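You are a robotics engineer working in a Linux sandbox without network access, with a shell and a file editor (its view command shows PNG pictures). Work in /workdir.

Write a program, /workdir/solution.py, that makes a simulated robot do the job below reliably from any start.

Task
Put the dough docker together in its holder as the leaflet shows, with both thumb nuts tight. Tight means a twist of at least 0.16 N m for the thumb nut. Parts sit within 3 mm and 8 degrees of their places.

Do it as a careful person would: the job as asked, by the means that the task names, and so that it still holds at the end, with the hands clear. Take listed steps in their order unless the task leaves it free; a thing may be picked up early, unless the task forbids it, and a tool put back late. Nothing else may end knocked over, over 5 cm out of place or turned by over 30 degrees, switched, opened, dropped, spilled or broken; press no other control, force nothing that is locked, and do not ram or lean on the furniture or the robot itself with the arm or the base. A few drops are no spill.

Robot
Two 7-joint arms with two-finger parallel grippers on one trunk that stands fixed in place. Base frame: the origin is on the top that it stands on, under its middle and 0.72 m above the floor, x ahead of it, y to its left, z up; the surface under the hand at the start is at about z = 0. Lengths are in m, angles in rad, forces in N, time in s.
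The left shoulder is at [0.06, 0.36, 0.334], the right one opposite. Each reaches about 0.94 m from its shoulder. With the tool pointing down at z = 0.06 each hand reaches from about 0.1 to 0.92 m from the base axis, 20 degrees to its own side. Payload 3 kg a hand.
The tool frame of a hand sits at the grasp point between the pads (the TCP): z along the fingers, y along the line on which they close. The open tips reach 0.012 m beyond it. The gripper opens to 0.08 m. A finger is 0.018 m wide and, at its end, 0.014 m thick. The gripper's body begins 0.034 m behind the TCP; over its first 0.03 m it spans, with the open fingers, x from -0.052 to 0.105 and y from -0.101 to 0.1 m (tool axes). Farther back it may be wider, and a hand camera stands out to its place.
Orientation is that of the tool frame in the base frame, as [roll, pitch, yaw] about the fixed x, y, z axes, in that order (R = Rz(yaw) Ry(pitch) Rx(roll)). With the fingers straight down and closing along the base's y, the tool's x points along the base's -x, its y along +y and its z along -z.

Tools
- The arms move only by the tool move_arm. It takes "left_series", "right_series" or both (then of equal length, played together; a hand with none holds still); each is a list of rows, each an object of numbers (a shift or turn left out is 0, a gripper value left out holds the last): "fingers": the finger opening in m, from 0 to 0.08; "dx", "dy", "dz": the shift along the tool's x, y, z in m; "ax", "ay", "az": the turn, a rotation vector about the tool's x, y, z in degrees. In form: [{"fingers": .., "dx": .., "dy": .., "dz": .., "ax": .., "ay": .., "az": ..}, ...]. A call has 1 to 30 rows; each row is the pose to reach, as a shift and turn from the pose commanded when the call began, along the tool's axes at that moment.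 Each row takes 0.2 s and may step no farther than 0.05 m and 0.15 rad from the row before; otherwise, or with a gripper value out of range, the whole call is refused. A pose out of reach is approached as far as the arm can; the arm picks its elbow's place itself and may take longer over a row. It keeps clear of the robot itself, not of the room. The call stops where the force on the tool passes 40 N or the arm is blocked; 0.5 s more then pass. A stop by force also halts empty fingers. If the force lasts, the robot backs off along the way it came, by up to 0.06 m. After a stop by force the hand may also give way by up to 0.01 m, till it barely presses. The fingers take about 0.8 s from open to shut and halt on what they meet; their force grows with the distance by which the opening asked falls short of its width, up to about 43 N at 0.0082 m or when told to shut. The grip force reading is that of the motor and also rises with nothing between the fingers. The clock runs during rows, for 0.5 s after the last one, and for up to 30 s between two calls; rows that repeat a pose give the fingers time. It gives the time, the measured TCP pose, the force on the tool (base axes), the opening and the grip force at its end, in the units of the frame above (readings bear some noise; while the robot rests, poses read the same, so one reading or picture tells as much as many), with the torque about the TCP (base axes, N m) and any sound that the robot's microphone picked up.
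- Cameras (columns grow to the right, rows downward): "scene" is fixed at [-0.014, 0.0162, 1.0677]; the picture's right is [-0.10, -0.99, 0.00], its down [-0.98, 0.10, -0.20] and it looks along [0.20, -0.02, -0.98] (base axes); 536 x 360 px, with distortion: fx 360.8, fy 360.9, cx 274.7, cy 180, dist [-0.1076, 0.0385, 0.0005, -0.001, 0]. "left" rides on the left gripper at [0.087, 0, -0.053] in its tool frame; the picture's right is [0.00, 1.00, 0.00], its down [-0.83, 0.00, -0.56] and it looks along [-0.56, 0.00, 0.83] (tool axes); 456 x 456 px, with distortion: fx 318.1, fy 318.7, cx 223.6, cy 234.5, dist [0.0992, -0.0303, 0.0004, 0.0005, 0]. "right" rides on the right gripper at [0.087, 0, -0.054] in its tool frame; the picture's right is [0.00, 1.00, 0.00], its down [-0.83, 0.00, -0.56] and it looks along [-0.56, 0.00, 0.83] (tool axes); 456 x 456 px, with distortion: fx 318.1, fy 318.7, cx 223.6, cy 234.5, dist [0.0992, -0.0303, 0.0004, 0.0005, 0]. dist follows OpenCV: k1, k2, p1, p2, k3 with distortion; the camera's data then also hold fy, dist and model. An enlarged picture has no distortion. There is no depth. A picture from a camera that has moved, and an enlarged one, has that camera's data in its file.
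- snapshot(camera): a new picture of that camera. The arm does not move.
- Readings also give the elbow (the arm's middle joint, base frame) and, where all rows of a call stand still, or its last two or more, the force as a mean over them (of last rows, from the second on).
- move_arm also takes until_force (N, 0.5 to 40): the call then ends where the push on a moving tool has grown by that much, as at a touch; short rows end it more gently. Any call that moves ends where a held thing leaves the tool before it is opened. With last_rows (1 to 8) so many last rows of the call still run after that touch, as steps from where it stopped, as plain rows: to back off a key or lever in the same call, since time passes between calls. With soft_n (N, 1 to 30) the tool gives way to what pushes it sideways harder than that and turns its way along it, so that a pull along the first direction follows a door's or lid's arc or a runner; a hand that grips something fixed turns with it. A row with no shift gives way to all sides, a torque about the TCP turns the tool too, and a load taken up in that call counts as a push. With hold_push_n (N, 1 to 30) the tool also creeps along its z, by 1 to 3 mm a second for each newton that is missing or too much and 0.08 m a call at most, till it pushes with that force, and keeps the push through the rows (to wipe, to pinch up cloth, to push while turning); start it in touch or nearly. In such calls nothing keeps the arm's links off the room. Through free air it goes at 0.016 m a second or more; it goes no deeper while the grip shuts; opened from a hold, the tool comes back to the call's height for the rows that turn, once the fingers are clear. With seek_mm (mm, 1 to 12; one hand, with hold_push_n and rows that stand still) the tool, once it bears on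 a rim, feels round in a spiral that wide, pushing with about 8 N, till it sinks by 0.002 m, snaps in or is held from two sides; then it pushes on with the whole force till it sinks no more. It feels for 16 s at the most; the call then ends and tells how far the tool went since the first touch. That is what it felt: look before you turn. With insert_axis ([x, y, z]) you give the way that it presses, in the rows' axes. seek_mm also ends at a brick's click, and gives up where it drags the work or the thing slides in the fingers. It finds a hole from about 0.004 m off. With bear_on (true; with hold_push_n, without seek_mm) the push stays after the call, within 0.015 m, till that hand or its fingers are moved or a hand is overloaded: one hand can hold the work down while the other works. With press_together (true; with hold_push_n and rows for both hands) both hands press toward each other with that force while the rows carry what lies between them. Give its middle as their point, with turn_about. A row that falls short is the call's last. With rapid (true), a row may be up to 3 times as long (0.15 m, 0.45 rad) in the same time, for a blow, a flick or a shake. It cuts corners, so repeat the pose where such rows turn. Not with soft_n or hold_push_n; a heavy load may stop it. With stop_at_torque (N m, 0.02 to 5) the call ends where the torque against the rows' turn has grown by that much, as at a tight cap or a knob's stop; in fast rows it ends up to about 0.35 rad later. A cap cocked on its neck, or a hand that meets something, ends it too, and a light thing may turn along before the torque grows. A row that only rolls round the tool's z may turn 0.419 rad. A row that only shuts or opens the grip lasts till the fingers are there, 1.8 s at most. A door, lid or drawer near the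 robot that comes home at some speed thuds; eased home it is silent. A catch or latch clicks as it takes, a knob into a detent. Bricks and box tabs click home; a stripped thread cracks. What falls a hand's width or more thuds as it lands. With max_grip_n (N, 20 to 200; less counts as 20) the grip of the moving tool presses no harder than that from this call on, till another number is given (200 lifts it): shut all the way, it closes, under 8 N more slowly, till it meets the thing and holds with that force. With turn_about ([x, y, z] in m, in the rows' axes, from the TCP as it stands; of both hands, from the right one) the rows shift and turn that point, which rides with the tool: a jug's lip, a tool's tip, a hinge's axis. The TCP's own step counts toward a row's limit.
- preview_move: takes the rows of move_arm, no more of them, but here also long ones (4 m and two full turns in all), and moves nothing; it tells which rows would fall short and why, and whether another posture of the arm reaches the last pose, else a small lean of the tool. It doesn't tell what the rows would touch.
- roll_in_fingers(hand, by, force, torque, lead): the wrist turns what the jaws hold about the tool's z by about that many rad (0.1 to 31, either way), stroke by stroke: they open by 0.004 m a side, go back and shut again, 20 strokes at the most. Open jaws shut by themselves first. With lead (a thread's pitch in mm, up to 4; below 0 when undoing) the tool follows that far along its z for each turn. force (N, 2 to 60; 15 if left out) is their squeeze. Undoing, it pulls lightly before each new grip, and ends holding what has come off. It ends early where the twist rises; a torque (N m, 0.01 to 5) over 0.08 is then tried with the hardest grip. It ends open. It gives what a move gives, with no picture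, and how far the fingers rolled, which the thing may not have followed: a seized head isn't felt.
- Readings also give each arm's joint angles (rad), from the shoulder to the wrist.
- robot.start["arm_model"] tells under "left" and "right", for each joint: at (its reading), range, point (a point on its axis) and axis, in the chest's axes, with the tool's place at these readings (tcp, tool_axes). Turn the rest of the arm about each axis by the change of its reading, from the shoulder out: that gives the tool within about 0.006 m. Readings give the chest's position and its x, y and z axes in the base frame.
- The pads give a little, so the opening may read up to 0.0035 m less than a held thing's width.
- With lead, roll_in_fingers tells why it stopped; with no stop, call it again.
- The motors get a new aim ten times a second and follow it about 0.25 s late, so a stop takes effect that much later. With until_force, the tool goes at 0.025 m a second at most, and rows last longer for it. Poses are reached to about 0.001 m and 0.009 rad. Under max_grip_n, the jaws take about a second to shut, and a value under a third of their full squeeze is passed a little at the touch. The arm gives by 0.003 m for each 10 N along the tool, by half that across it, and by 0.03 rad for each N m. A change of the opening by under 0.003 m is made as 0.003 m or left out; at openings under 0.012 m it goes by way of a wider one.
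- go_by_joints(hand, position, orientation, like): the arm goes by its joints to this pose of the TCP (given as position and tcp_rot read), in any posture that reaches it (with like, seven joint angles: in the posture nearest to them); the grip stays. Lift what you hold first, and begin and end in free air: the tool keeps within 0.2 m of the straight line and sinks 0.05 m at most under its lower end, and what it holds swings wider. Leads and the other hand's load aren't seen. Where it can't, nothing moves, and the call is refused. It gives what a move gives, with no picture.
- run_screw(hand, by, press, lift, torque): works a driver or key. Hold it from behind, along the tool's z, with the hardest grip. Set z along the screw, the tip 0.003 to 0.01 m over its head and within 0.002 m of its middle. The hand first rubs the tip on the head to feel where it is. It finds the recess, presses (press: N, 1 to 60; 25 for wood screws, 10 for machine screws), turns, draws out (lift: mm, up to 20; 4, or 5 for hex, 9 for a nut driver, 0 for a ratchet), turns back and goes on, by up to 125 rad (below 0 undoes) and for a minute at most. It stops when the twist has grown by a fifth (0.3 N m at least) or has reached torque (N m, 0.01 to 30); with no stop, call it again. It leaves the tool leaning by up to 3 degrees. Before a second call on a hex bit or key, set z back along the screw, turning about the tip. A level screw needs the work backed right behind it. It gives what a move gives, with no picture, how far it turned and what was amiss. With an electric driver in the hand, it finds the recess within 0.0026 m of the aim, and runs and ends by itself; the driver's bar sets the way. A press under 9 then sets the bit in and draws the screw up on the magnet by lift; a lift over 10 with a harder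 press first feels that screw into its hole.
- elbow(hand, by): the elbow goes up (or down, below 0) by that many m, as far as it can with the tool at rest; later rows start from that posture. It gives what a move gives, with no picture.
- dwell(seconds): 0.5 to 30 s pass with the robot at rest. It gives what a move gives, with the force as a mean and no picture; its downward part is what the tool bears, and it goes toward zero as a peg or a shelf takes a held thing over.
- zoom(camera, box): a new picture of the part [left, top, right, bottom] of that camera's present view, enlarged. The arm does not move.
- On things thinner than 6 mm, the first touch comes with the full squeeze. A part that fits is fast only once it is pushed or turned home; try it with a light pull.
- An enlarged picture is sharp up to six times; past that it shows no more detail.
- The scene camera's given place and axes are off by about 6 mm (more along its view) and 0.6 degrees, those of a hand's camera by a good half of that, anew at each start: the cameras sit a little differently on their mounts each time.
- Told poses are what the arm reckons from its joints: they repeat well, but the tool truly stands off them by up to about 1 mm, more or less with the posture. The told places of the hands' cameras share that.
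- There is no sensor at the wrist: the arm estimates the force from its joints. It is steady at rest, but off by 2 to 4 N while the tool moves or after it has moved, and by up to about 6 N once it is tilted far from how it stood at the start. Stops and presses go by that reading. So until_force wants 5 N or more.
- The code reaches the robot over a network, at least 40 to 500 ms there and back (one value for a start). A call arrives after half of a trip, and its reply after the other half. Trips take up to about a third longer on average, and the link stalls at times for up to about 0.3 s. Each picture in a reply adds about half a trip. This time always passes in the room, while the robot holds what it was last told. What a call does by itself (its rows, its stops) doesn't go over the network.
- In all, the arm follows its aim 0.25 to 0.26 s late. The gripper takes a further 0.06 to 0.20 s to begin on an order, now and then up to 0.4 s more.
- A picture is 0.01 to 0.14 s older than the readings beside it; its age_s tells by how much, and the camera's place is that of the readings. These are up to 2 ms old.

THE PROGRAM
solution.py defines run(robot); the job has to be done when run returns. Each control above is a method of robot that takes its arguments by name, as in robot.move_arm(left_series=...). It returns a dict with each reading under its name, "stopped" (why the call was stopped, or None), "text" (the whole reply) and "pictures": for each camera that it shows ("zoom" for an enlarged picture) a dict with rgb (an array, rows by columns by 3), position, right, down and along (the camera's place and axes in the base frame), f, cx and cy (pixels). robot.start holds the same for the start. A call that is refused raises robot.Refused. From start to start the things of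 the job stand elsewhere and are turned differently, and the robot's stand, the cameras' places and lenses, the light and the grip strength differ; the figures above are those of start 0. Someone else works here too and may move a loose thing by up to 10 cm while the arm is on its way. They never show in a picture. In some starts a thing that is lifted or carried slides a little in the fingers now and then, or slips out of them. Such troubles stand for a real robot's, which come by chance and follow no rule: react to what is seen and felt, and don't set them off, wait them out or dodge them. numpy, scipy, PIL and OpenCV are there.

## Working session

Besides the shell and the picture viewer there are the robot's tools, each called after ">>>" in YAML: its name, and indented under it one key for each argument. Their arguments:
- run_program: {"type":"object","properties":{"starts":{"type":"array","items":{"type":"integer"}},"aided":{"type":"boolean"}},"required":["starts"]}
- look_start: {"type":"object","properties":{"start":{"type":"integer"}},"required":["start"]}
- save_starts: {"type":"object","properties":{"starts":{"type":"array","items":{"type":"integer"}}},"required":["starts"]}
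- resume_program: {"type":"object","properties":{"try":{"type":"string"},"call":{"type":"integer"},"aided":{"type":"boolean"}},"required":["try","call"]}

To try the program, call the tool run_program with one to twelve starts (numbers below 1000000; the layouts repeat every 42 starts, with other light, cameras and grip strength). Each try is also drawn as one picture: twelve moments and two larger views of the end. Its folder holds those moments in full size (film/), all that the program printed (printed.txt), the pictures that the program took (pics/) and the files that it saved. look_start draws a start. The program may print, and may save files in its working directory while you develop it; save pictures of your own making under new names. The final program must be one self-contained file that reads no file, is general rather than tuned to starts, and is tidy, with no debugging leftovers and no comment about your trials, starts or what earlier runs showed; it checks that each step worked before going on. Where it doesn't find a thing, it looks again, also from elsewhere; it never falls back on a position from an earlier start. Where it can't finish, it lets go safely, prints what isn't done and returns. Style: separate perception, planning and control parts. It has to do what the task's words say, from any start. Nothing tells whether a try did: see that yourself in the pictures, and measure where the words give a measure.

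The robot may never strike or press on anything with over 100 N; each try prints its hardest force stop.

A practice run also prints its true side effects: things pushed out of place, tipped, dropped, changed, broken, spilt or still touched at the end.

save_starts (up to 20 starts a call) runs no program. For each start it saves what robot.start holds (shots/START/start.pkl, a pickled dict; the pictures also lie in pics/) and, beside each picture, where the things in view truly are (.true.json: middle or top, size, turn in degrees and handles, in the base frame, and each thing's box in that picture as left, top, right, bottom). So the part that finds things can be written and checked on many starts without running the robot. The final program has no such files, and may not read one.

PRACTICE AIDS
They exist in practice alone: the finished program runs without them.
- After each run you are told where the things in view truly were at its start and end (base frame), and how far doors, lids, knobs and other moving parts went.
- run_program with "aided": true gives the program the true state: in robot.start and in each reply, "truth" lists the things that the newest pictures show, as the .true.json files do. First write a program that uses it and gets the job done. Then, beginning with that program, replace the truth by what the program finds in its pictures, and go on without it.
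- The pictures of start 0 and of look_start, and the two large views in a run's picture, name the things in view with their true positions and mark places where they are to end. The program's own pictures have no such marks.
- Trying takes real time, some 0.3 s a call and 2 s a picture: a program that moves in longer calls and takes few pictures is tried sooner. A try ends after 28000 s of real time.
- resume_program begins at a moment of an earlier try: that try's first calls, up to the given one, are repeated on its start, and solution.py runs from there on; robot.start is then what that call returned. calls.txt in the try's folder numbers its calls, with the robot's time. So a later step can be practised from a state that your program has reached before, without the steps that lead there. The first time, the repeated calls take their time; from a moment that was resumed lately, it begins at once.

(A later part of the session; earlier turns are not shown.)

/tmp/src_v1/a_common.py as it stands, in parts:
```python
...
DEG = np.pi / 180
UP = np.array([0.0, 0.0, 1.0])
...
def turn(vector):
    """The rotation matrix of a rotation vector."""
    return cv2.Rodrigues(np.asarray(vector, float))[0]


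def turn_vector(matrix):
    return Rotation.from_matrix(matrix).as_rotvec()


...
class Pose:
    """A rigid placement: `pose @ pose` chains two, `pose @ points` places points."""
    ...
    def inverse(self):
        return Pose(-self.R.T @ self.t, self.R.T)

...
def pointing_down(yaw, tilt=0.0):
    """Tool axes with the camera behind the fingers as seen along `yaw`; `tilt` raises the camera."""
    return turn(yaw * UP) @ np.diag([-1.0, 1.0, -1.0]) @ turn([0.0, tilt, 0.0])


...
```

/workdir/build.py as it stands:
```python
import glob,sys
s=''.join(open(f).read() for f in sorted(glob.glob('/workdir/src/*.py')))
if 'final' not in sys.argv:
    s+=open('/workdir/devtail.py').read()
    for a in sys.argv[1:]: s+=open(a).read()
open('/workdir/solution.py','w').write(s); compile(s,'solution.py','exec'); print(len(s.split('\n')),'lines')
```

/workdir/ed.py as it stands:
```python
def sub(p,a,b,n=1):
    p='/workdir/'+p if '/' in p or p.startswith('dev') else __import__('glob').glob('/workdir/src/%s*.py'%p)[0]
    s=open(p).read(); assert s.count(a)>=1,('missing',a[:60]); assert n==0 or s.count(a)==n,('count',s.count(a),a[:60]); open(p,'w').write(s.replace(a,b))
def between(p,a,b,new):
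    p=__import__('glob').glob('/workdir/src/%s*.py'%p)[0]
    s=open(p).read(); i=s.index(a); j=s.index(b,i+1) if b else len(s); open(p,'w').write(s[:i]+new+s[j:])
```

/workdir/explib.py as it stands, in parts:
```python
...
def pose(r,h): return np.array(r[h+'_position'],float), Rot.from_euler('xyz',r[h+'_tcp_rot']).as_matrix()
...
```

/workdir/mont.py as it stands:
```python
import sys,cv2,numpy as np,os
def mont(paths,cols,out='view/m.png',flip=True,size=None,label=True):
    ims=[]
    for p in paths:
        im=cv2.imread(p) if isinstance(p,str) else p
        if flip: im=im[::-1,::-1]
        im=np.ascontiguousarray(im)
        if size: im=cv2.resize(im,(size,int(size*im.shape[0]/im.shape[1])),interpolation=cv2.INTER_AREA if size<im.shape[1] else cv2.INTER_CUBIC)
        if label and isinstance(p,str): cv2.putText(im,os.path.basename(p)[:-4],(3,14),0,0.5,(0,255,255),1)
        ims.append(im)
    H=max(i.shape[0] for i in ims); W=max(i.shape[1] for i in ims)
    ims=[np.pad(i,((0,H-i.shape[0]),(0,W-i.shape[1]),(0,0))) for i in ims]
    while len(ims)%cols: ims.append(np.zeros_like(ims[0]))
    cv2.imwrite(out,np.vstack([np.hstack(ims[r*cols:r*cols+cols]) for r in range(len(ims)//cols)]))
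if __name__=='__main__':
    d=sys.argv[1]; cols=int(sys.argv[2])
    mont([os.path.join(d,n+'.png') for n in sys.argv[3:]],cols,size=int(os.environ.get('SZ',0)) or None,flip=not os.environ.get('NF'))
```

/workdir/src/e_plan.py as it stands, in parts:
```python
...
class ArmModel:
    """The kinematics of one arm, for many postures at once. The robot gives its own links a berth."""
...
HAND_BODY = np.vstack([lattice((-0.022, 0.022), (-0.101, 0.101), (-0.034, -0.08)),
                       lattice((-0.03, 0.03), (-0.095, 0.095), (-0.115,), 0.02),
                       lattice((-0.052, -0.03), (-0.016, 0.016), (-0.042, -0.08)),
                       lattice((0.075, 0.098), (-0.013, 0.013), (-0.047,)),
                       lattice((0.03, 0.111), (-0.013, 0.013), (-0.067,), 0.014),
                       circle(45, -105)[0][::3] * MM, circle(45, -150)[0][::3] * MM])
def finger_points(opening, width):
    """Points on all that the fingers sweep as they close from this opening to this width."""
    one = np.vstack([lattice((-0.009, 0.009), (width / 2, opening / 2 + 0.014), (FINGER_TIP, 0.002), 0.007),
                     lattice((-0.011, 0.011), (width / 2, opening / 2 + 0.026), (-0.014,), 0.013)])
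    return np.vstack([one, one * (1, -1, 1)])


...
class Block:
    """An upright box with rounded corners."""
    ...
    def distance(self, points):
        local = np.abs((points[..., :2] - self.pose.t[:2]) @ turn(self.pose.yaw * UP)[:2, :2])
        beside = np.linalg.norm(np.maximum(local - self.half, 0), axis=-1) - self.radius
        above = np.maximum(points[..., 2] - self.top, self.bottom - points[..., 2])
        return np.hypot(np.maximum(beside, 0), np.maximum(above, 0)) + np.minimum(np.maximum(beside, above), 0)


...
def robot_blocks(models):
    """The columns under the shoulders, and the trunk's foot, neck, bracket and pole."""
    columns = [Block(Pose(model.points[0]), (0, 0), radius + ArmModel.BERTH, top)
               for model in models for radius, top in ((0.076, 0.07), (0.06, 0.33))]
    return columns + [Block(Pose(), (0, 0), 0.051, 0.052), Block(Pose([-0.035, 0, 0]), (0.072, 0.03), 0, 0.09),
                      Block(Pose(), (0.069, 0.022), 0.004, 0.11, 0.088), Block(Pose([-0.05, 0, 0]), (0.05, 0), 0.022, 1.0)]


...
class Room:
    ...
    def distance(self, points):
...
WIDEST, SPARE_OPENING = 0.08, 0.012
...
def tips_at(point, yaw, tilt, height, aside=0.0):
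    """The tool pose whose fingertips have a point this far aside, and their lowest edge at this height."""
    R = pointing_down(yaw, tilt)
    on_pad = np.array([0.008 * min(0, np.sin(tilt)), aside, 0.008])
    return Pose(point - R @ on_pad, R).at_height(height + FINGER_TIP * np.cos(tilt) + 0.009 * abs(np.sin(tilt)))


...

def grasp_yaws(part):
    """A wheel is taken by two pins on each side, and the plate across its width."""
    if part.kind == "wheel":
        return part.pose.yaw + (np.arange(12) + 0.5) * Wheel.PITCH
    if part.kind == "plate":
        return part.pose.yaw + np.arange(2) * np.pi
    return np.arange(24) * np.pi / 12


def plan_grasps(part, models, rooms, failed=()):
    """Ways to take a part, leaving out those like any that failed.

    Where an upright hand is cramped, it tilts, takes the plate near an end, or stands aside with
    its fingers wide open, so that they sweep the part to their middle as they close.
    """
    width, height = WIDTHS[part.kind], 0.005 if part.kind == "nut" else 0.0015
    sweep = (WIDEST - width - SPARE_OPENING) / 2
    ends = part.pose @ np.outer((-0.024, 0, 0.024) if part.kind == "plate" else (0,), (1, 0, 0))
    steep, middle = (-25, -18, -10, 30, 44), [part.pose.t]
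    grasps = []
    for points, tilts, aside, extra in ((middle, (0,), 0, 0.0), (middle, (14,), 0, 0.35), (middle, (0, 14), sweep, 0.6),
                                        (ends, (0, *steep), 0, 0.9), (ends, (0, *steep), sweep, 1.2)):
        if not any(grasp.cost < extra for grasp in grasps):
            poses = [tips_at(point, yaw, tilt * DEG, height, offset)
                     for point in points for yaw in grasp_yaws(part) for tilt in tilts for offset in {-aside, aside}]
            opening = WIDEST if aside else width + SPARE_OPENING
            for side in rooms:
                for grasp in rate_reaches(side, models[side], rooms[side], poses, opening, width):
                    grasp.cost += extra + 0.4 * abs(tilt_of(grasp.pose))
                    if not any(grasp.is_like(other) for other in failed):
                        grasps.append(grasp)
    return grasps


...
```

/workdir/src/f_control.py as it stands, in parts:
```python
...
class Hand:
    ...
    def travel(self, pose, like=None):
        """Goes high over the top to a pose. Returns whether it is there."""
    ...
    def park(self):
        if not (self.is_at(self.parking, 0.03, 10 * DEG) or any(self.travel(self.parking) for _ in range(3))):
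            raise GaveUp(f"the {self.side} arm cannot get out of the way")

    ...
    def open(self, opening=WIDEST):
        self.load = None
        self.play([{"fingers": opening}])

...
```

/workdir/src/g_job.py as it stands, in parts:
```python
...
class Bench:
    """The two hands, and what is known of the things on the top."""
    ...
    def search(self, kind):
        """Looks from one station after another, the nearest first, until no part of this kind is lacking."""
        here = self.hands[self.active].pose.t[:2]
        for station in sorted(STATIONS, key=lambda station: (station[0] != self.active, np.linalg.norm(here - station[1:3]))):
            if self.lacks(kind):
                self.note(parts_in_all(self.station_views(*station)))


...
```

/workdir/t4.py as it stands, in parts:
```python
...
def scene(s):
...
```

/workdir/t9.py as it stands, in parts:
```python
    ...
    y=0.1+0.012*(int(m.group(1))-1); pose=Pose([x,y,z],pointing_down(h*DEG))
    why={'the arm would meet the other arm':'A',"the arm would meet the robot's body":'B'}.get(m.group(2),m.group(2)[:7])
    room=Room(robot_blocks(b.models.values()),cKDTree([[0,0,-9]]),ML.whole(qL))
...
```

```bash
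cd /workdir && cat ed.py dev.py t5.py | head -90; cat > t16.py <<'EOF'
from dev import *
import ast
D=[ast.literal_eval(l) for l in open('runs/023_start34/pv.txt')]
def pred(blocks,phi,rel,tilt,z,w,roll):
    d = turn(phi * DEG * UP)[:, 0]
    R = pointing_down((phi + rel) * DEG, tilt * DEG) @ turn([roll * DEG, 0, 0])
    for r in np.arange(0.26,0.09,-0.001):
        P=Pose(r*d+z*UP,R)
        if min(b.distance(P@HAND_BODY).min() for b in blocks)<0: return round(r*1e3),'b'
        if min(b.distance(P@finger_points(0.08,0.08)).min() for b in blocks)<0: return round(r*1e3),'f'
    return 0,''
old=[Block(Pose(),(0,0),0.098,0.07),Block(Pose(),(0,0),0.082,0.33)]
new=[Block(Pose(),(0,0),0.104,0.15,0.035),Block(Pose(),(0,0),0.082,0.33)]
for d in D:
    if d[0]==38 and ('body' in d[8] or 'every' in d[8]): print(d[1:6],d[7],pred(old,*d[:6]),pred(new,*d[:6]))
EOF
python3 t16.py
```

```text
def sub(p,a,b,n=1):
    p='/workdir/'+p if '/' in p or p.startswith('dev') else __import__('glob').glob('/workdir/src/%s*.py'%p)[0]
    s=open(p).read(); assert s.count(a)>=1,('missing',a[:60]); assert n==0 or s.count(a)==n,('count',s.count(a),a[:60]); open(p,'w').write(s.replace(a,b))
def between(p,a,b,new):
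    p=__import__('glob').glob('/workdir/src/%s*.py'%p)[0]
    s=open(p).read(); i=s.index(a); j=s.index(b,i+1) if b else len(s); open(p,'w').write(s[:i]+new+s[j:])
import glob,pickle,numpy as np,cv2,sys,os
for _f in sorted(glob.glob('/workdir/src/*.py')): exec(compile(open(_f).read(),_f,'exec'))
from mont import mont
def overlay(view,shape,pose,scale=1,col=(0,255,0),im=None):
    if im is None:
        im=np.ascontiguousarray((np.clip(view.image**2-0.01,0,1)*255).astype(np.uint8)[:,:,::-1])
        if scale!=1: im=cv2.resize(im,None,fx=scale,fy=scale,interpolation=cv2.INTER_CUBIC)
    if shape is not None:
        _,px,_=outline(view,shape,pose)
        for p in px: cv2.circle(im,tuple(np.round(((p+.5)*scale-.5)*16).astype(int).tolist()),12,col,-1,cv2.LINE_AA,4)
    return im
def undist(p):
    if 'dist' not in p: return p
    K=np.array([[p['f'],0,p['cx']],[0,p['fy'],p['cy']],[0,0,1]]); K2=np.array([[330.9,0,224.0],[0,330.9,234.2],[0,0,1]])
    q=dict(p); q['rgb']=cv2.undistort(p['rgb'],K,np.array(p['dist']),None,K2); q.update(f=330.9,cx=224.0,cy=234.2); return q
def loadv(run,n):
    d=pickle.load(open('/workdir/runs/%s/v/%04d.pkl'%(run,n),'rb')); v=View(d['pic'],Pose(*d['mount'])); v.tool=Pose(*d['tool']); v.truth=d['truth']; return v
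class FakeRobot:
    class Refused(Exception): pass
    def __init__(s,start): s.start=pickle.load(open('/workdir/shots/%d/start.pkl'%start,'rb'))
from t4 import *
FR[12]=np.array([0.28,0.07]); FR[33]=FR[34]=np.array([0.28,-0.03])
import sys,collections; C=collections.Counter(); t0=time.time()
class R: pass
def rs(g): return (g.side,round(heading(g.pose)/DEG),round(tilt_of(g.pose)/DEG),round(g.opening,3),round(g.width,3),round(float(g.cost),1))
for s in (eval(sys.argv[1]) if len(sys.argv)>1 else range(42)):
    st,T,models,parts,frame=scene(s); A=frame.t; pts=[]
    rb=R(); rb.start=st; hands={h:Hand(rb,h,None) for h in SIDES}
    for dx,h in ((0.0,0.09),(0.075,0.09),(0.145,0.126)):
        pts.append(lattice((A[0]+dx-0.024,A[0]+dx+0.024),(A[1]+0.326,A[1]+0.374),np.arange(0,h,0.006),0.006))
    leaf=[t for t in T if 'docker leaflet' in t['name']]
    if leaf:
        L=upright(leaf[0]['centre'][:2]+[0],(leaf[0]['yaw']+90)*DEG)
        for z in np.arange(0,0.24,0.006): pts.append(L@lattice((-0.089+z*0.62,-0.08+z*0.62),(-0.21,0.21),(z,),0.006))
    tree=cKDTree(np.vstack(pts))
    for p in parts:
        top=dict(nut=0.17,plate=0.144,collar=0.135,spacer=0.08,wheel=0.06)[p.kind]
        blocks=robot_blocks(models.values())+wall_blocks(frame)+holder_blocks(frame,top)+[block_of(o) for o in parts if o is not p]
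        rooms={h:Room(blocks,tree,hands[o].parked_balls) for h,o in (SIDES,SIDES[::-1])}
        keep=p.pose
        for it in range(6):
            G=sorted(plan_grasps(p,models,rooms),key=lambda g:g.cost)
            C[round(tilt_of(G[0].pose)/DEG) if G else None]+=it==0
            need=not G or (p.kind=='wheel' and abs(tilt_of(G[0].pose))>0.27)
            if need or it or G[0].cost>2.8:
                print('   '*(it>0),s,p.kind,np.round(p.pose.t[:2],3),np.round(p.pose.t[:2]-A[:2],3),G and rs(G[0]),end=' ')
                S=need and plan_slide(p,models,rooms)
                print('slide',S and (rs(S[0]),S[1][:2].round(3)) if need else '',flush=True)
            if not need or not S: break
            p.pose=p.pose.shifted(S[1])
        p.pose=keep
print([(k,v) for k,v in C.items() if not isinstance(k,tuple)], time.time()-t0)
(0, 0, 0.016, 0.08, 0.0) 215 (195, 'b') (215, 'b')
(0, 25, 0.016, 0.08, 0.0) 175 (154, 'b') (176, 'b')
(0, 44, 0.016, 0.08, 0.0) 140 (119, 'b') (141, 'b')
(0, 65, 0.016, 0.08, 0.0) 0 (104, 'f') (102, 'b')
(0, 80, 0.016, 0.08, 0.0) 0 (102, 'f') (0, '')
(180, 0, 0.016, 0.08, 0.0) 158 (149, 'b') (155, 'b')
(180, -25, 0.016, 0.08, 0.0) 134 (111, 'b') (133, 'b')
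(180, -45, 0.016, 0.08, 0.0) 111 (104, 'f') (110, 'b')
(-90, 0, 0.016, 0.08, 0.0) 209 (199, 'b') (205, 'b')
(-45, 44, 0.016, 0.08, 0.0) 137 (142, 'f') (138, 'b')
(-135, -25, 0.016, 0.08, 0.0) 146 (146, 'b') (154, 'b')
(0, 44, 0.0, 0.08, 0.0) 140 (119, 'b') (141, 'b')
(180, -25, 0.0, 0.08, 0.0) 134 (127, 'b') (133, 'b')
(0, 80, 0.0, 0.08, 0.0) 0 (102, 'f') (0, '')
(0, 44, 0.03, 0.08, 0.0) 140 (119, 'b') (141, 'b')
(180, -25, 0.03, 0.08, 0.0) 134 (111, 'b') (133, 'b')
(0, 80, 0.03, 0.08, 0.0) 111 (102, 'f') (109, 'f')
(0, 44, 0.05, 0.08, 0.0) 132 (119, 'b') (136, 'b')
(180, -25, 0.05, 0.08, 0.0) 134 (111, 'b') (133, 'b')
(0, 80, 0.05, 0.08, 0.0) 111 (102, 'f') (109, 'f')
(0, 44, 0.08, 0.08, 0.0) 113 (119, 'b') (119, 'b')
(180, -25, 0.08, 0.08, 0.0) 133 (111, 'b') (133, 'b')
(0, 80, 0.08, 0.08, 0.0) 111 (99, 'f') (109, 'f')
(0, 44, 0.12, 0.08, 0.0) 112 (119, 'b') (119, 'b')
(180, -25, 0.12, 0.08, 0.0) 111 (111, 'b') (111, 'b')
(0, 80, 0.12, 0.08, 0.0) 111 (0, '') (109, 'f')
(0, 44, 0.16, 0.08, 0.0) 103 (119, 'b') (119, 'b')
(180, -25, 0.16, 0.08, 0.0) 103 (111, 'b') (111, 'b')
(0, 80, 0.16, 0.08, 0.0) 107 (0, '') (106, 'f')
(180, -25, 0.2, 0.08, 0.0) 0 (111, 'b') (111, 'b')
(0, 80, 0.2, 0.08, 0.0) 0 (0, '') (0, '')
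(0, 44, 0.016, 0.0, 0.0) 140 (119, 'b') (141, 'b')
(180, -25, 0.016, 0.0, 0.0) 134 (111, 'b') (133, 'b')
(-45, 44, 0.016, 0.0, 0.0) 137 (142, 'f') (138, 'b')
(0, 44, 0.016, 0.04, 0.0) 140 (119, 'b') (141, 'b')
(180, -25, 0.016, 0.04, 0.0) 134 (111, 'b') (133, 'b')
(-45, 44, 0.016, 0.04, 0.0) 137 (142, 'f') (138, 'b')
(-90, 0, 0.03, 0.08, -20) 240 (209, 'b') (232, 'b')
(-90, 0, 0.03, 0.08, 20) 185 (165, 'b') (187, 'b')
(-90, 0, 0.03, 0.08, 40) 155 (147, 'f') (159, 'b')
(-90, 0, 0.03, 0.08, 60) 143 (131, 'f') (141, 'f')
```

```bash
cd /workdir && python3 - <<'EOF'
from ed import *
sub('e','''    """The columns under the shoulders, and the trunk's foot, neck, bracket and pole."""
    columns = [Block(Pose(model.points[0]), (0, 0), radius + ArmModel.BERTH, top)
               for model in models for radius, top in ((0.076, 0.07), (0.06, 0.33))]''',
'''    """The columns under the shoulders, as wide as the robot takes them, and the trunk's foot, neck, bracket and pole."""
    columns = [Block(Pose(model.points[0]), (0, 0), *size)
               for model in models for size in ((0.104, 0.15, 0.035), (0.082, 0.33))]''')
EOF
python3 t5.py "[34,21,1,16]" 2>&1 | tail -20
cat > hook_pv.py <<'EOF'

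def run(robot):
    import re, json
    b = Bench(robot)
    h = b.hands["left"]; b.hands["right"].park()
    h.travel(Pose((0.26, 0.0, 0.32), pointing_down(0)))
    out = []
    def sweep(phi, rel, tilt, z, w=0.08, roll=0.0, base=np.zeros(3)):
        d = turn(phi * DEG * UP)[:, 0]
        R = pointing_down((phi + rel) * DEG, tilt * DEG) @ turn([roll * DEG, 0, 0])
        rs = 0.235 - 0.007 * np.arange(28)
        poses = [Pose(base + 0.24 * d + 0.25 * UP, R), Pose(base + 0.24 * d + z * UP, R)] + [Pose(base + r * d + z * UP, R) for r in rs]
        rows = [h.pose.inverse() @ p for p in poses]
        rows = [dict(zip(("dx", "dy", "dz", "ax", "ay", "az"), map(float, np.r_[row.t, turn_vector(row.R) / DEG])), fingers=w) for row in rows]
        try: t = robot.preview_move(left_series=rows)["text"]
        except robot.Refused as e: t = "REF " + str(e)
        m = re.search(r"\(row (\d+): ([^;]*); short by ([\d.]+) m", t)
        rr = None
        blocks = robot_blocks(b.models.values())
        for r in np.arange(0.26, 0.04, -0.001):
            P = Pose(base + r * d + z * UP, R)
            if min(k.distance(P @ np.vstack([HAND_BODY, finger_points(0.08, 0.08)])).min() for k in blocks) < 0: rr = round(r * 1e3); break
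        if m:
            n = int(m.group(1)); r = (0.24, 0.24, *rs)[n - 1] + float(m.group(3))
            out.append((phi, rel, tilt, z, n, round(r * 1e3), rr, m.group(2)))
        else: out.append((phi, rel, tilt, z, 0, 0, rr, t[:80]))
    for phi in (-50, -25, 0, 25, 50):
        for rel, tilt in ((0, 0), (0, 25), (0, 44), (180, 0), (180, -25), (-90, 0), (-45, 44), (-135, -25)):
            sweep(phi, rel, tilt, 0.016)
    out.append("own")
    for phi in (-80, -50, -20):
        for rel, tilt in ((0, 0), (0, 25), (0, 44), (180, 0), (-90, 0), (90, 0)):
            sweep(phi, rel, tilt, 0.016, base=h.model.points[0] * (1, 1, 0))
    open("pv.txt", "w").write("\n".join(map(str, out)))
EOF
python3 build.py hook_pv.py
```

```text
 34 spacer [ 0.152 -0.287] [-0.128 -0.257] [] slide (('left', -123, -25, 0.08, 0.08, 1.3), array([-0.017,  0.011]))
    34 spacer [ 0.135 -0.276] [-0.145 -0.246] [] slide None
 21 wheel [0.011 0.195] [-0.219  0.175] ('left', -160, 44, 0.069, 0.057, 2.5) slide (('left', -160, 44, 0.069, 0.057, 2.5), array([ 0.036, -0.017]))
    21 wheel [0.047 0.178] [-0.183  0.158] ('right', 140, -25, 0.08, 0.057, 2.8) slide (('left', -40, 44, 0.08, 0.057, 3.1), array([0.08 , 0.007]))
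    21 wheel [0.127 0.185] [-0.103  0.165] ('right', 80, 0, 0.069, 0.057, 0.8) slide 
 21 plate [ 0.064 -0.211] [-0.166 -0.231] ('right', 89, 44, 0.08, 0.028, 3.9) slide 
 1 collar [0.221 0.101] [-0.059  0.031] ('right', -15, -18, 0.037, 0.025, 4.2) slide 
 1 wheel [0.142 0.252] [-0.138  0.182] ('right', 118, -25, 0.069, 0.057, 3.4) slide (('right', 118, -25, 0.069, 0.057, 3.4), array([ 0.013, -0.058]))
    1 wheel [0.155 0.194] [-0.125  0.124] ('right', 88, 0, 0.069, 0.057, 0.1) slide 
 1 wheel [0.248 0.33 ] [-0.032  0.26 ] ('left', -55, 44, 0.069, 0.057, 2.1) slide (('left', -55, 44, 0.069, 0.057, 2.1), array([ 0.021, -0.056]))
    1 wheel [0.269 0.274] [-0.011  0.204] ('right', 95, 0, 0.069, 0.057, 0.3) slide 
 16 wheel [ 0.084 -0.06 ] [-0.146  0.02 ] ('left', 10, 30, 0.08, 0.057, 2.9) slide (('right', 175, -25, 0.08, 0.08, 1.4), array([-0.002, -0.02 ]))
    16 wheel [ 0.082 -0.08 ] [-0.148  0.   ] ('left', -20, 30, 0.08, 0.057, 2.5) slide (('left', -20, 30, 0.069, 0.057, 2.6), array([ 0.017, -0.036]))
    16 wheel [ 0.099 -0.116] [-0.131 -0.036] ('left', 160, -18, 0.069, 0.057, 2.7) slide (('left', 160, -18, 0.069, 0.057, 2.7), array([ 0.02 , -0.002]))
    16 wheel [ 0.119 -0.118] [-0.111 -0.038] ('left', 10, 14, 0.069, 0.057, 1.8) slide 
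 16 wheel [0.085 0.17 ] [-0.145  0.25 ] ('right', -37, 30, 0.069, 0.057, 1.2) slide (('right', -37, 30, 0.069, 0.057, 1.2), array([ 0.056, -0.022]))
    16 wheel [0.141 0.148] [-0.089  0.228] ('right', -7, 0, 0.069, 0.057, 0.1) slide 
 16 wheel [0.578 0.05 ] [0.348 0.13 ] ('left', -14, -18, 0.069, 0.057, 1.1) slide (('left', 1, -14, 0.08, 0.08, 0.1), array([-0.001,  0.08 ]))
    16 wheel [0.577 0.13 ] [0.347 0.21 ] ('left', -14, 0, 0.069, 0.057, 0.0) slide 
[(0, 35), (None, 1), (14, 11), (-25, 3), (44, 5), (-18, 2), (30, 3)] 79.06096196174622
1964 lines
```

>>> run_program:
  starts: [34]
  aided: true

```text
start 34: the program ran to its end; ended at 13 s after 60 calls; force stops 0; side effects: none; picture: runs/024_start34/film.png
truly, at the start (base frame, m): brass collar middle [0.274, -0.223, 0.005], turned -66.0 degrees; pin wheel middle [0.444, 0.073, 0.005], turned -4.0 degrees; red spacer middle [0.152, -0.287, 0.005], turned -3.0 degrees; pin wheel middle [0.28, 0.22, 0.005], turned 7.0 degrees; red spacer middle [0.302, -0.29, 0.005], turned 26.0 degrees; pin wheel middle [0.352, 0.095, 0.005], turned 133.0 degrees; red spacer middle [0.363, -0.106, 0.005], turned 26.0 degrees; pin wheel middle [0.237, 0.061, 0.005], turned 107.0 degrees; red spacer middle [0.262, 0.127, 0.005], turned -3.0 degrees; pin wheel middle [0.292, -0.14, 0.005], turned 24.0 degrees; red spacer middle [0.372, -0.228, 0.005], turned -62.0 degrees; pin wheel middle [0.472, 0.164, 0.005], turned 113.0 degrees; brass collar middle [0.147, 0.128, 0.005], turned 108.0 degrees; side plate middle [0.417, -0.332, 0.005], turned 165.0 degrees; thumb nut middle [0.451, -0.207, 0.008], turned -87.0 degrees; thumb nut middle [0.216, -0.173, 0.008], turned -108.0 degrees
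truly, at the end (base frame, m): brass collar middle [0.274, -0.223, 0.005], turned -66.0 degrees; pin wheel middle [0.444, 0.073, 0.005], turned -4.0 degrees; red spacer middle [0.152, -0.287, 0.005], turned -3.0 degrees; pin wheel middle [0.28, 0.22, 0.005], turned 7.0 degrees; red spacer middle [0.302, -0.29, 0.005], turned 26.0 degrees; pin wheel middle [0.352, 0.095, 0.005], turned 133.0 degrees; red spacer middle [0.363, -0.106, 0.005], turned 26.0 degrees; pin wheel middle [0.237, 0.061, 0.005], turned 107.0 degrees; red spacer middle [0.262, 0.127, 0.005], turned -3.0 degrees; pin wheel middle [0.292, -0.14, 0.005], turned 24.0 degrees; red spacer middle [0.372, -0.228, 0.005], turned -62.0 degrees; pin wheel middle [0.472, 0.164, 0.005], turned 113.0 degrees; brass collar middle [0.147, 0.128, 0.005], turned 108.0 degrees; side plate middle [0.417, -0.332, 0.005], turned 165.0 degrees; thumb nut middle [0.451, -0.207, 0.008], turned -87.0 degrees; thumb nut middle [0.216, -0.173, 0.008], turned -108.0 degrees
```

```bash
cd /workdir && cat runs/024_start34/pv.txt | sed "s/the arm would meet//"
```

```text
(-50, 0, 0, 0.016, 17, 144, 260, " the robot's body")
(-50, 0, 25, 0.016, 2, 348, 260, " the robot's body")
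(-50, 0, 44, 0.016, 1, 250, 260, ' the other arm')
(-50, 180, 0, 0.016, 1, 326, 260, " the robot's body")
(-50, 180, -25, 0.016, 1, 330, 260, " the robot's body")
(-50, -90, 0, 0.016, 18, 137, 153, " the robot's body")
(-50, -45, 44, 0.016, 1, 292, 260, ' the other arm')
(-50, -135, -25, 0.016, 1, 353, 89, " the robot's body")
(-25, 0, 0, 0.016, 17, 143, 133, " the robot's body")
(-25, 0, 25, 0.016, 24, 96, 143, " the robot's body")
(-25, 0, 44, 0.016, 30, 51, 101, " the robot's body")
(-25, 180, 0, 0.016, 1, 292, 125, " the robot's body")
(-25, 180, -25, 0.016, 1, 293, 76, " the robot's body")
(-25, -90, 0, 0.016, 18, 137, 176, " the robot's body")
(-25, -45, 44, 0.016, 26, 80, 103, " the robot's body")
(-25, -135, -25, 0.016, 26, 84, 89, " the robot's body")
(0, 0, 0, 0.016, 17, 143, 133, " the robot's body")
(0, 0, 25, 0.016, 25, 89, 141, " the robot's body")
(0, 0, 44, 0.016, 30, 50, 99, " the robot's body")
(0, 180, 0, 0.016, 1, 270, 125, " the robot's body")
(0, 180, -25, 0.016, 1, 271, 76, " the robot's body")
(0, -90, 0, 0.016, 18, 137, 174, " the robot's body")
(0, -45, 44, 0.016, 26, 80, 101, " the robot's body")
(0, -135, -25, 0.016, 26, 83, 89, " the robot's body")
(25, 0, 0, 0.016, 17, 143, 133, " the robot's body")
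(25, 0, 25, 0.016, 24, 95, 143, " the robot's body")
(25, 0, 44, 0.016, 30, 51, 101, " the robot's body")
(25, 180, 0, 0.016, 25, 88, 125, " the robot's body")
(25, 180, -25, 0.016, 29, 62, 76, " the robot's body")
(25, -90, 0, 0.016, 18, 137, 176, " the robot's body")
(25, -45, 44, 0.016, 26, 80, 91, " the robot's body")
(25, -135, -25, 0.016, 26, 83, 89, " the robot's body")
(50, 0, 0, 0.016, 1, 255, 260, " the robot's body")
(50, 0, 25, 0.016, 1, 272, 260, " the robot's body")
(50, 0, 44, 0.016, 1, 276, 260, " the robot's body")
(50, 180, 0, 0.016, 1, 255, 260, 'joint 2, 4 at its end (1 is at the shoulder)')
(50, 180, -25, 0.016, 1, 291, 260, 'joint 2, 4 at its end (1 is at the shoulder)')
(50, -90, 0, 0.016, 1, 255, 260, 'joint 2, 4 at its end (1 is at the shoulder)')
(50, -45, 44, 0.016, 26, 80, 91, " the robot's body")
(50, -135, -25, 0.016, 1, 323, 260, 'joint 4 at its end (1 is at the shoulder)')
own
(-80, 0, 0, 0.016, 2, 428, 215, 'joint 2, 4 at its end (1 is at the shoulder)')
(-80, 0, 25, 0.016, 11, 185, 260, 'joint 4 at its end (1 is at the shoulder)')
(-80, 0, 44, 0.016, 18, 139, 260, " the robot's body")
(-80, 180, 0, 0.016, 1, 252, 155, 'joint 2, 7 at its end (1 is at the shoulder)')
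(-80, -90, 0, 0.016, 2, 428, 205, 'joint 2, 4 at its end (1 is at the shoulder)')
(-80, 90, 0, 0.016, 2, 428, 205, 'joint 2, 4 at its end (1 is at the shoulder)')
(-50, 0, 0, 0.016, 2, 428, 215, 'joint 2, 4 at its end (1 is at the shoulder)')
(-50, 0, 25, 0.016, 13, 175, 176, " the robot's body")
(-50, 0, 44, 0.016, 18, 140, 141, " the robot's body")
(-50, 180, 0, 0.016, 1, 252, 155, 'joint 2, 7 at its end (1 is at the shoulder)')
(-50, -90, 0, 0.016, 2, 428, 205, 'joint 2, 4 at its end (1 is at the shoulder)')
(-50, 90, 0, 0.016, 2, 428, 205, 'joint 2, 4 at its end (1 is at the shoulder)')
(-20, 0, 0, 0.016, 2, 445, 215, " the robot's body")
(-20, 0, 25, 0.016, 13, 173, 176, " the robot's body")
(-20, 0, 44, 0.016, 18, 138, 141, " the robot's body")
(-20, 180, 0, 0.016, 1, 266, 155, " the robot's body")
(-20, -90, 0, 0.016, 2, 445, 205, " the robot's body")
(-20, 90, 0, 0.016, 2, 435, 205, " the robot's body")
```

```bash
cd /workdir && cat > t16.py <<'EOF'
from dev import *
new=[Block(Pose(),(0,0),0.104,0.15,0.035),Block(Pose(),(0,0),0.082,0.33)]
d=lambda P:min(b.distance(P).min() for b in new)
pt=np.array([0.117,0,0.01])
for tilt in (30,38,44,48,52,-25,-30):
  for aside in (0,0.015,0.023,0.027):
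    best=[]
    for rel in range(-180,180,3):
        P=tips_at(pt,rel*DEG,tilt*DEG,0.0015,aside)
        b=d(P@HAND_BODY); f=d(P@finger_points(0.08 if aside else 0.034,0.022))
        best.append((round(min(b,f)*1e3,1),rel,round(b*1e3,1),round(f*1e3,1),round((P@HAND_BODY)[:,2].min()*1e3,1)))
    print(tilt,aside,sorted(best)[-1])
EOF
python3 t16.py; python3 - <<'EOF'
import json,glob,numpy as np
for s in range(42):
    T={}
    for f in glob.glob('/workdir/shots/%d/pics/*scene.true.json'%s):
        J=json.load(open(f)); J=J if isinstance(J,list) else J.get('things',J)
        for t in J:
            c=t.get('centre') or t.get('middle')
            if c and any(k in t['name'] for k in ('collar','spacer','wheel','plate','nut')):
                r=min(np.hypot(c[0]-0.06,c[1]-y) for y in (0.36,-0.36))
                if r<0.165: print(s,t['name'],c,round(r,3))
EOF
```

```text
30 0 (np.float64(-21.8), 60, np.float64(-21.8), np.float64(1.0), np.float64(26.8))
30 0.015 (np.float64(-18.9), 42, np.float64(-18.9), np.float64(1.0), np.float64(26.8))
30 0.023 (np.float64(-14.3), 39, np.float64(-14.3), np.float64(1.0), np.float64(26.8))
30 0.027 (np.float64(-11.1), 39, np.float64(-11.1), np.float64(1.0), np.float64(26.8))
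38 0 (np.float64(-21.8), 63, np.float64(-21.8), np.float64(0.7), np.float64(17.6))
38 0.015 (np.float64(-12.6), 42, np.float64(-12.6), np.float64(0.7), np.float64(17.6))
38 0.023 (np.float64(-7.8), 39, np.float64(-7.8), np.float64(0.7), np.float64(17.6))
38 0.027 (np.float64(-4.6), 39, np.float64(-4.6), np.float64(0.7), np.float64(17.6))
44 0 (np.float64(-16.9), 48, np.float64(-16.9), np.float64(0.9), np.float64(10.5))
44 0.015 (np.float64(-6.9), 42, np.float64(-6.9), np.float64(0.9), np.float64(10.5))
44 0.023 (np.float64(-1.9), 39, np.float64(-1.9), np.float64(0.9), np.float64(10.5))
44 0.027 (np.float64(0.3), 39, np.float64(0.3), np.float64(0.9), np.float64(10.5))
48 0 (np.float64(-11.6), 0, np.float64(-11.6), np.float64(18.0), np.float64(5.7))
48 0.015 (np.float64(-2.4), 42, np.float64(-2.4), np.float64(1.2), np.float64(5.7))
48 0.023 (np.float64(1.3), 39, np.float64(2.7), np.float64(1.3), np.float64(5.7))
48 0.027 (np.float64(4.0), 36, np.float64(4.4), np.float64(4.0), np.float64(5.7))
52 0 (np.float64(-3.9), 0, np.float64(-3.9), np.float64(18.3), np.float64(0.9))
52 0.015 (np.float64(1.7), 42, np.float64(2.5), np.float64(1.7), np.float64(0.9))
52 0.023 (np.float64(5.6), 33, np.float64(5.6), np.float64(6.9), np.float64(0.9))
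52 0.027 (np.float64(7.7), 33, np.float64(8.4), np.float64(7.7), np.float64(0.9))
-25 0 (np.float64(-9.8), -180, np.float64(-9.8), np.float64(16.0), np.float64(17.4))
-25 0.015 (np.float64(-6.1), 147, np.float64(-6.1), np.float64(1.5), np.float64(17.4))
-25 0.023 (np.float64(-1.8), 150, np.float64(-1.8), np.float64(1.7), np.float64(17.4))
-25 0.027 (np.float64(-0.4), 153, np.float64(-0.4), np.float64(3.9), np.float64(17.4))
-30 0 (np.float64(-3.4), -180, np.float64(-3.4), np.float64(18.5), np.float64(8.1))
-30 0.015 (np.float64(-1.1), 147, np.float64(-1.1), np.float64(1.0), np.float64(8.1))
-30 0.023 (np.float64(2.8), 150, np.float64(2.8), np.float64(3.5), np.float64(8.1))
-30 0.027 (np.float64(4.6), 153, np.float64(4.6), np.float64(6.2), np.float64(8.1))
0 pin wheel [0.136, 0.244, 0.005] 0.139
1 pin wheel [0.142, 0.252, 0.005] 0.136
3 pin wheel [0.065, 0.2, 0.005] 0.16
6 pin wheel [0.179, 0.306, 0.005] 0.131
8 pin wheel [0.162, 0.232, 0.005] 0.164
9 pin wheel [0.104, 0.207, 0.005] 0.159
10 pin wheel [0.148, 0.236, 0.005] 0.152
10 red spacer [0.199, -0.291, 0.005] 0.155
12 red spacer [0.155, -0.245, 0.005] 0.149
15 pin wheel [0.173, -0.263, 0.005] 0.149
16 red spacer [0.191, -0.331, 0.005] 0.134
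21 side plate [0.064, -0.211, 0.005] 0.149
22 red spacer [0.185, -0.274, 0.005] 0.152
27 pin wheel [0.136, 0.216, 0.005] 0.163
27 red spacer [0.18, -0.251, 0.005] 0.162
28 pin wheel [0.171, 0.25, 0.005] 0.156
34 red spacer [0.152, -0.287, 0.005] 0.117
41 pin wheel [0.144, 0.245, 0.005] 0.142
```

```bash
cd /workdir && python3 - <<'EOF'
from ed import *
sub('e','''Block(Pose(), (0.069, 0.022), 0.004, 0.11, 0.088), Block(Pose([-0.05, 0, 0]), (0.05, 0), 0.022, 1.0)]''',
'''Block(Pose(), (0.069, 0.022), 0.004, 0.11, 0.088), Block(Pose(), (0, 0), 0.034, 0.11),
                      Block(Pose([-0.05, 0, 0]), (0.05, 0), 0.022, 1.0)]''')
sub('e','''def grasp_yaws(part):''','''def grasp_yaws(part, count=24):''')
sub('e','''    return np.arange(24) * np.pi / 12
''','''    return np.arange(count) * 2 * np.pi / count
''')
between('e','''    steep, middle = (-25''','''            opening = WIDEST if aside''','''    steep, middle = (0, -25, -18, -10, 30, 44), [part.pose.t]
    tiers = ((middle, (0,), 0, 24, 0.0), (middle, (14,), 0, 24, 0.35), (middle, (0, 14), sweep, 24, 0.6),
             (ends, steep, 0, 24, 0.9), (ends, steep, sweep, 24, 1.2), (ends, (-30, 48), sweep + 0.003, 72, 4.0))
    grasps = []
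    for points, tilts, aside, count, extra in tiers:
        if not any(grasp.cost < extra for grasp in grasps):
            poses = [tips_at(point, yaw, tilt * DEG, height, offset) for point in points
                     for yaw in grasp_yaws(part, count) for tilt in tilts for offset in {-aside, aside}]
''')
EOF
python3 t5.py "[34]" 2>&1 | tail -20; grep -n "put_on\|stagger" runs/021_start16/dev.log | tail -6; tail -42 runs/021_start16/dev.log | sed 's/ q \[[^]]*\]//' | cut -c1-200
```

```text
 34 spacer [ 0.152 -0.287] [-0.128 -0.257] ('left', -165, -30, 0.08, 0.022, 6.0) slide 
[(0, 13), (-30, 1), (14, 2)] 3.862438917160034
419: 649.6 << put_on 
420: 649.6 >> stagger []
460: 708.5 << stagger 
461: 708.5 >> put_on ['spacer', 0, 0.0]
491: 738.8 << put_on 
492: 738.8 >> stagger []
 722.4 #334 move l [269.4, -261.0, 13.5] h0.1 t0.1 w35.0 F [-0.1, 1.2, 1.4] Mz 0.08 {'until_force': 8}  
 724.0 #335 move l [269.6, -261.3, 13.6] h0.2 t0.1 w20.6 F [-0.2, 1.2, 3.9] Mz 0.08   
 726.2 #336 move l [268.6, -260.8, 279.4] h0.3 t0.0 w20.6 F [-0.2, 0.7, 0.1] Mz 0.09   
 728.0 #337 go_b l [274.1, -74.5, 279.9] h-0.9 t0.3 w20.6 F [0.0, 0.5, 0.8] Mz 0.06   
 728.0 #338 fit Frame 0.73 [233.5, -74.5, 158.0] y-1.0 l0.2 d [0.1, -0.5, 0.1]
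 728.0 >> measure_held []
 728.0 #339 fit spacer 0.88 [273.2, -70.7, 273.0] y-4.1 l0.4 d [-0.1, 3.8, -0.5]
 728.0 << measure_held [0.9 3.8 6.9] [ 0.012  0.001 -1.   ]
 730.9 #340 move l [234.1, -78.5, 190.2] h-1.0 t0.4 w20.6 F [1.3, 0.6, 0.9] Mz 0.14   
 730.9 >> measure_held []
 730.9 #341 fit spacer 0.84 [233.5, -74.3, 183.4] y-5.3 l0.4 d [0.3, 0.4, 0.1]
 730.9 << measure_held [0.6 4.2 6.8] [ 0.011  0.001 -1.   ]
 731.8 #342 move l [234.7, -79.2, 179.9] h-1.0 t0.9 w20.6 F [-0.2, 0.0, 0.7] Mz 0.03   
 731.8 >> lower []
 733.4 #343 move l [232.9, -78.2, 158.2] h-1.0 t0.5 w20.6 F [-0.2, 0.7, 0.7] Mz 0.0 {'until_force': 8}  
 734.2 #344 move l [233.0, -78.1, 158.2] h-1.0 t0.4 w20.6 F [0.0, 0.4, 1.1] Mz 0.05   
 736.0 #345 move l [233.6, -78.2, 130.1] h-1.0 t0.9 w19.9 F [-0.2, 0.2, 1.6] Mz 0.03 {'until_force': 8}  
 736.0 << lower True trim [-0.8  0.6  0. ]
 737.0 #346 move l [233.6, -78.2, 130.0] h-1.0 t0.9 w33.9 F [0.1, 0.6, 1.4] Mz 0.03   
 738.8 #347 move l [233.4, -77.4, 207.7] h-1.0 t0.8 w80.1 F [0.2, 0.7, -0.9] Mz -0.13   
 738.8 #348 fit spacer 0.60 [232.9, -75.2, 80.8] y-1.9 l0.2 d [-0.6, -0.7, 1.3]
 738.8 #348 fit spacer 0.60 [233.0, -75.2, 80.5] y-1.8 l0.2 d [-0.4, -0.7, 2.5]
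 738.8 #348 fit spacer 0.60 [232.8, -75.2, 81.0] y-1.9 l0.2 d [-0.6, -0.7, -0.0]
 738.8 << put_on 
 738.8 >> stagger []
 738.8 #349 fit wheel 0.39 [233.1, -75.3, 71.2] y-5.5 l0.2 d [-0.3, -1.2, 0.2]
 738.8 #349 fit wheel 0.22 [232.9, -75.6, 68.1] y-2.1 l0.3 d [-0.4, -1.5, 0.0]
 738.8 #349 fit wheel 0.22 [233.5, -75.5, 66.7] y-2.1 l0.5 d [0.2, -1.5, 0.2]
 741.5 #350 move l [233.5, -77.4, 280.2] h-0.9 t0.8 w80.1 F [0.4, 0.3, 0.1] Mz 0.12   
 747.5 #351 go_b l [-179.8, 775.4, 480.7] h119.9 t0.2 w80.1 F [-0.1, 0.8, 0.3] Mz -0.08   
 753.0 #352 go_b r [273.3, -75.0, 279.7] h-1.1 t0.0 w80.1 F [-0.4, -0.7, -1.1] Mz 0.01   
 753.0 #353 fit wheel 0.07 [232.0, -73.7, 66.2] y4.7 l0.1 d [-1.4, 0.4, -0.3]
 753.0 #353 fit wheel 0.09 [233.9, -73.4, 66.3] y12.0 l0.1 d [0.5, 0.7, -0.3]
 753.0 #353 fit wheel 0.08 [232.2, -73.5, 66.3] y-13.3 l0.0 d [-1.2, 0.5, -0.2]
 754.6 #354 go_b r [199.6, -88.6, 279.8] h24.0 t-0.3 w80.1 F [-0.4, 0.0, -1.1] Mz -0.07   
 754.6 #355 fit wheel 0.09 [232.2, -75.2, 66.0] y4.9 l0.6 d [-1.2, -1.2, -0.5]
 754.6 #355 fit wheel 0.12 [232.7, -76.6, 66.4] y-6.8 l0.1 d [-0.6, -2.5, -0.1]
 754.6 #355 fit wheel 0.09 [231.4, -75.0, 67.8] y-7.0 l0.5 d [-1.9, -1.0, -0.2]
 757.1 #356 go_b r [200.7, -57.7, 280.5] h-26.1 t-0.1 w80.1 F [-1.0, -1.5, -2.0] Mz -0.08   
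 757.1 #357 fit wheel 0.08 [234.5, -76.2, 67.0] y4.7 l0.4 d [1.2, -2.2, 0.4]
 757.1 #357 fit wheel 0.08 [233.9, -75.9, 68.5] y4.6 l0.2 d [0.5, -1.9, 0.5]
 757.1 #357 fit wheel 0.06 [232.9, -72.0, 72.4] y10.9 l0.2 d [-0.4, 2.0, -0.1]
```

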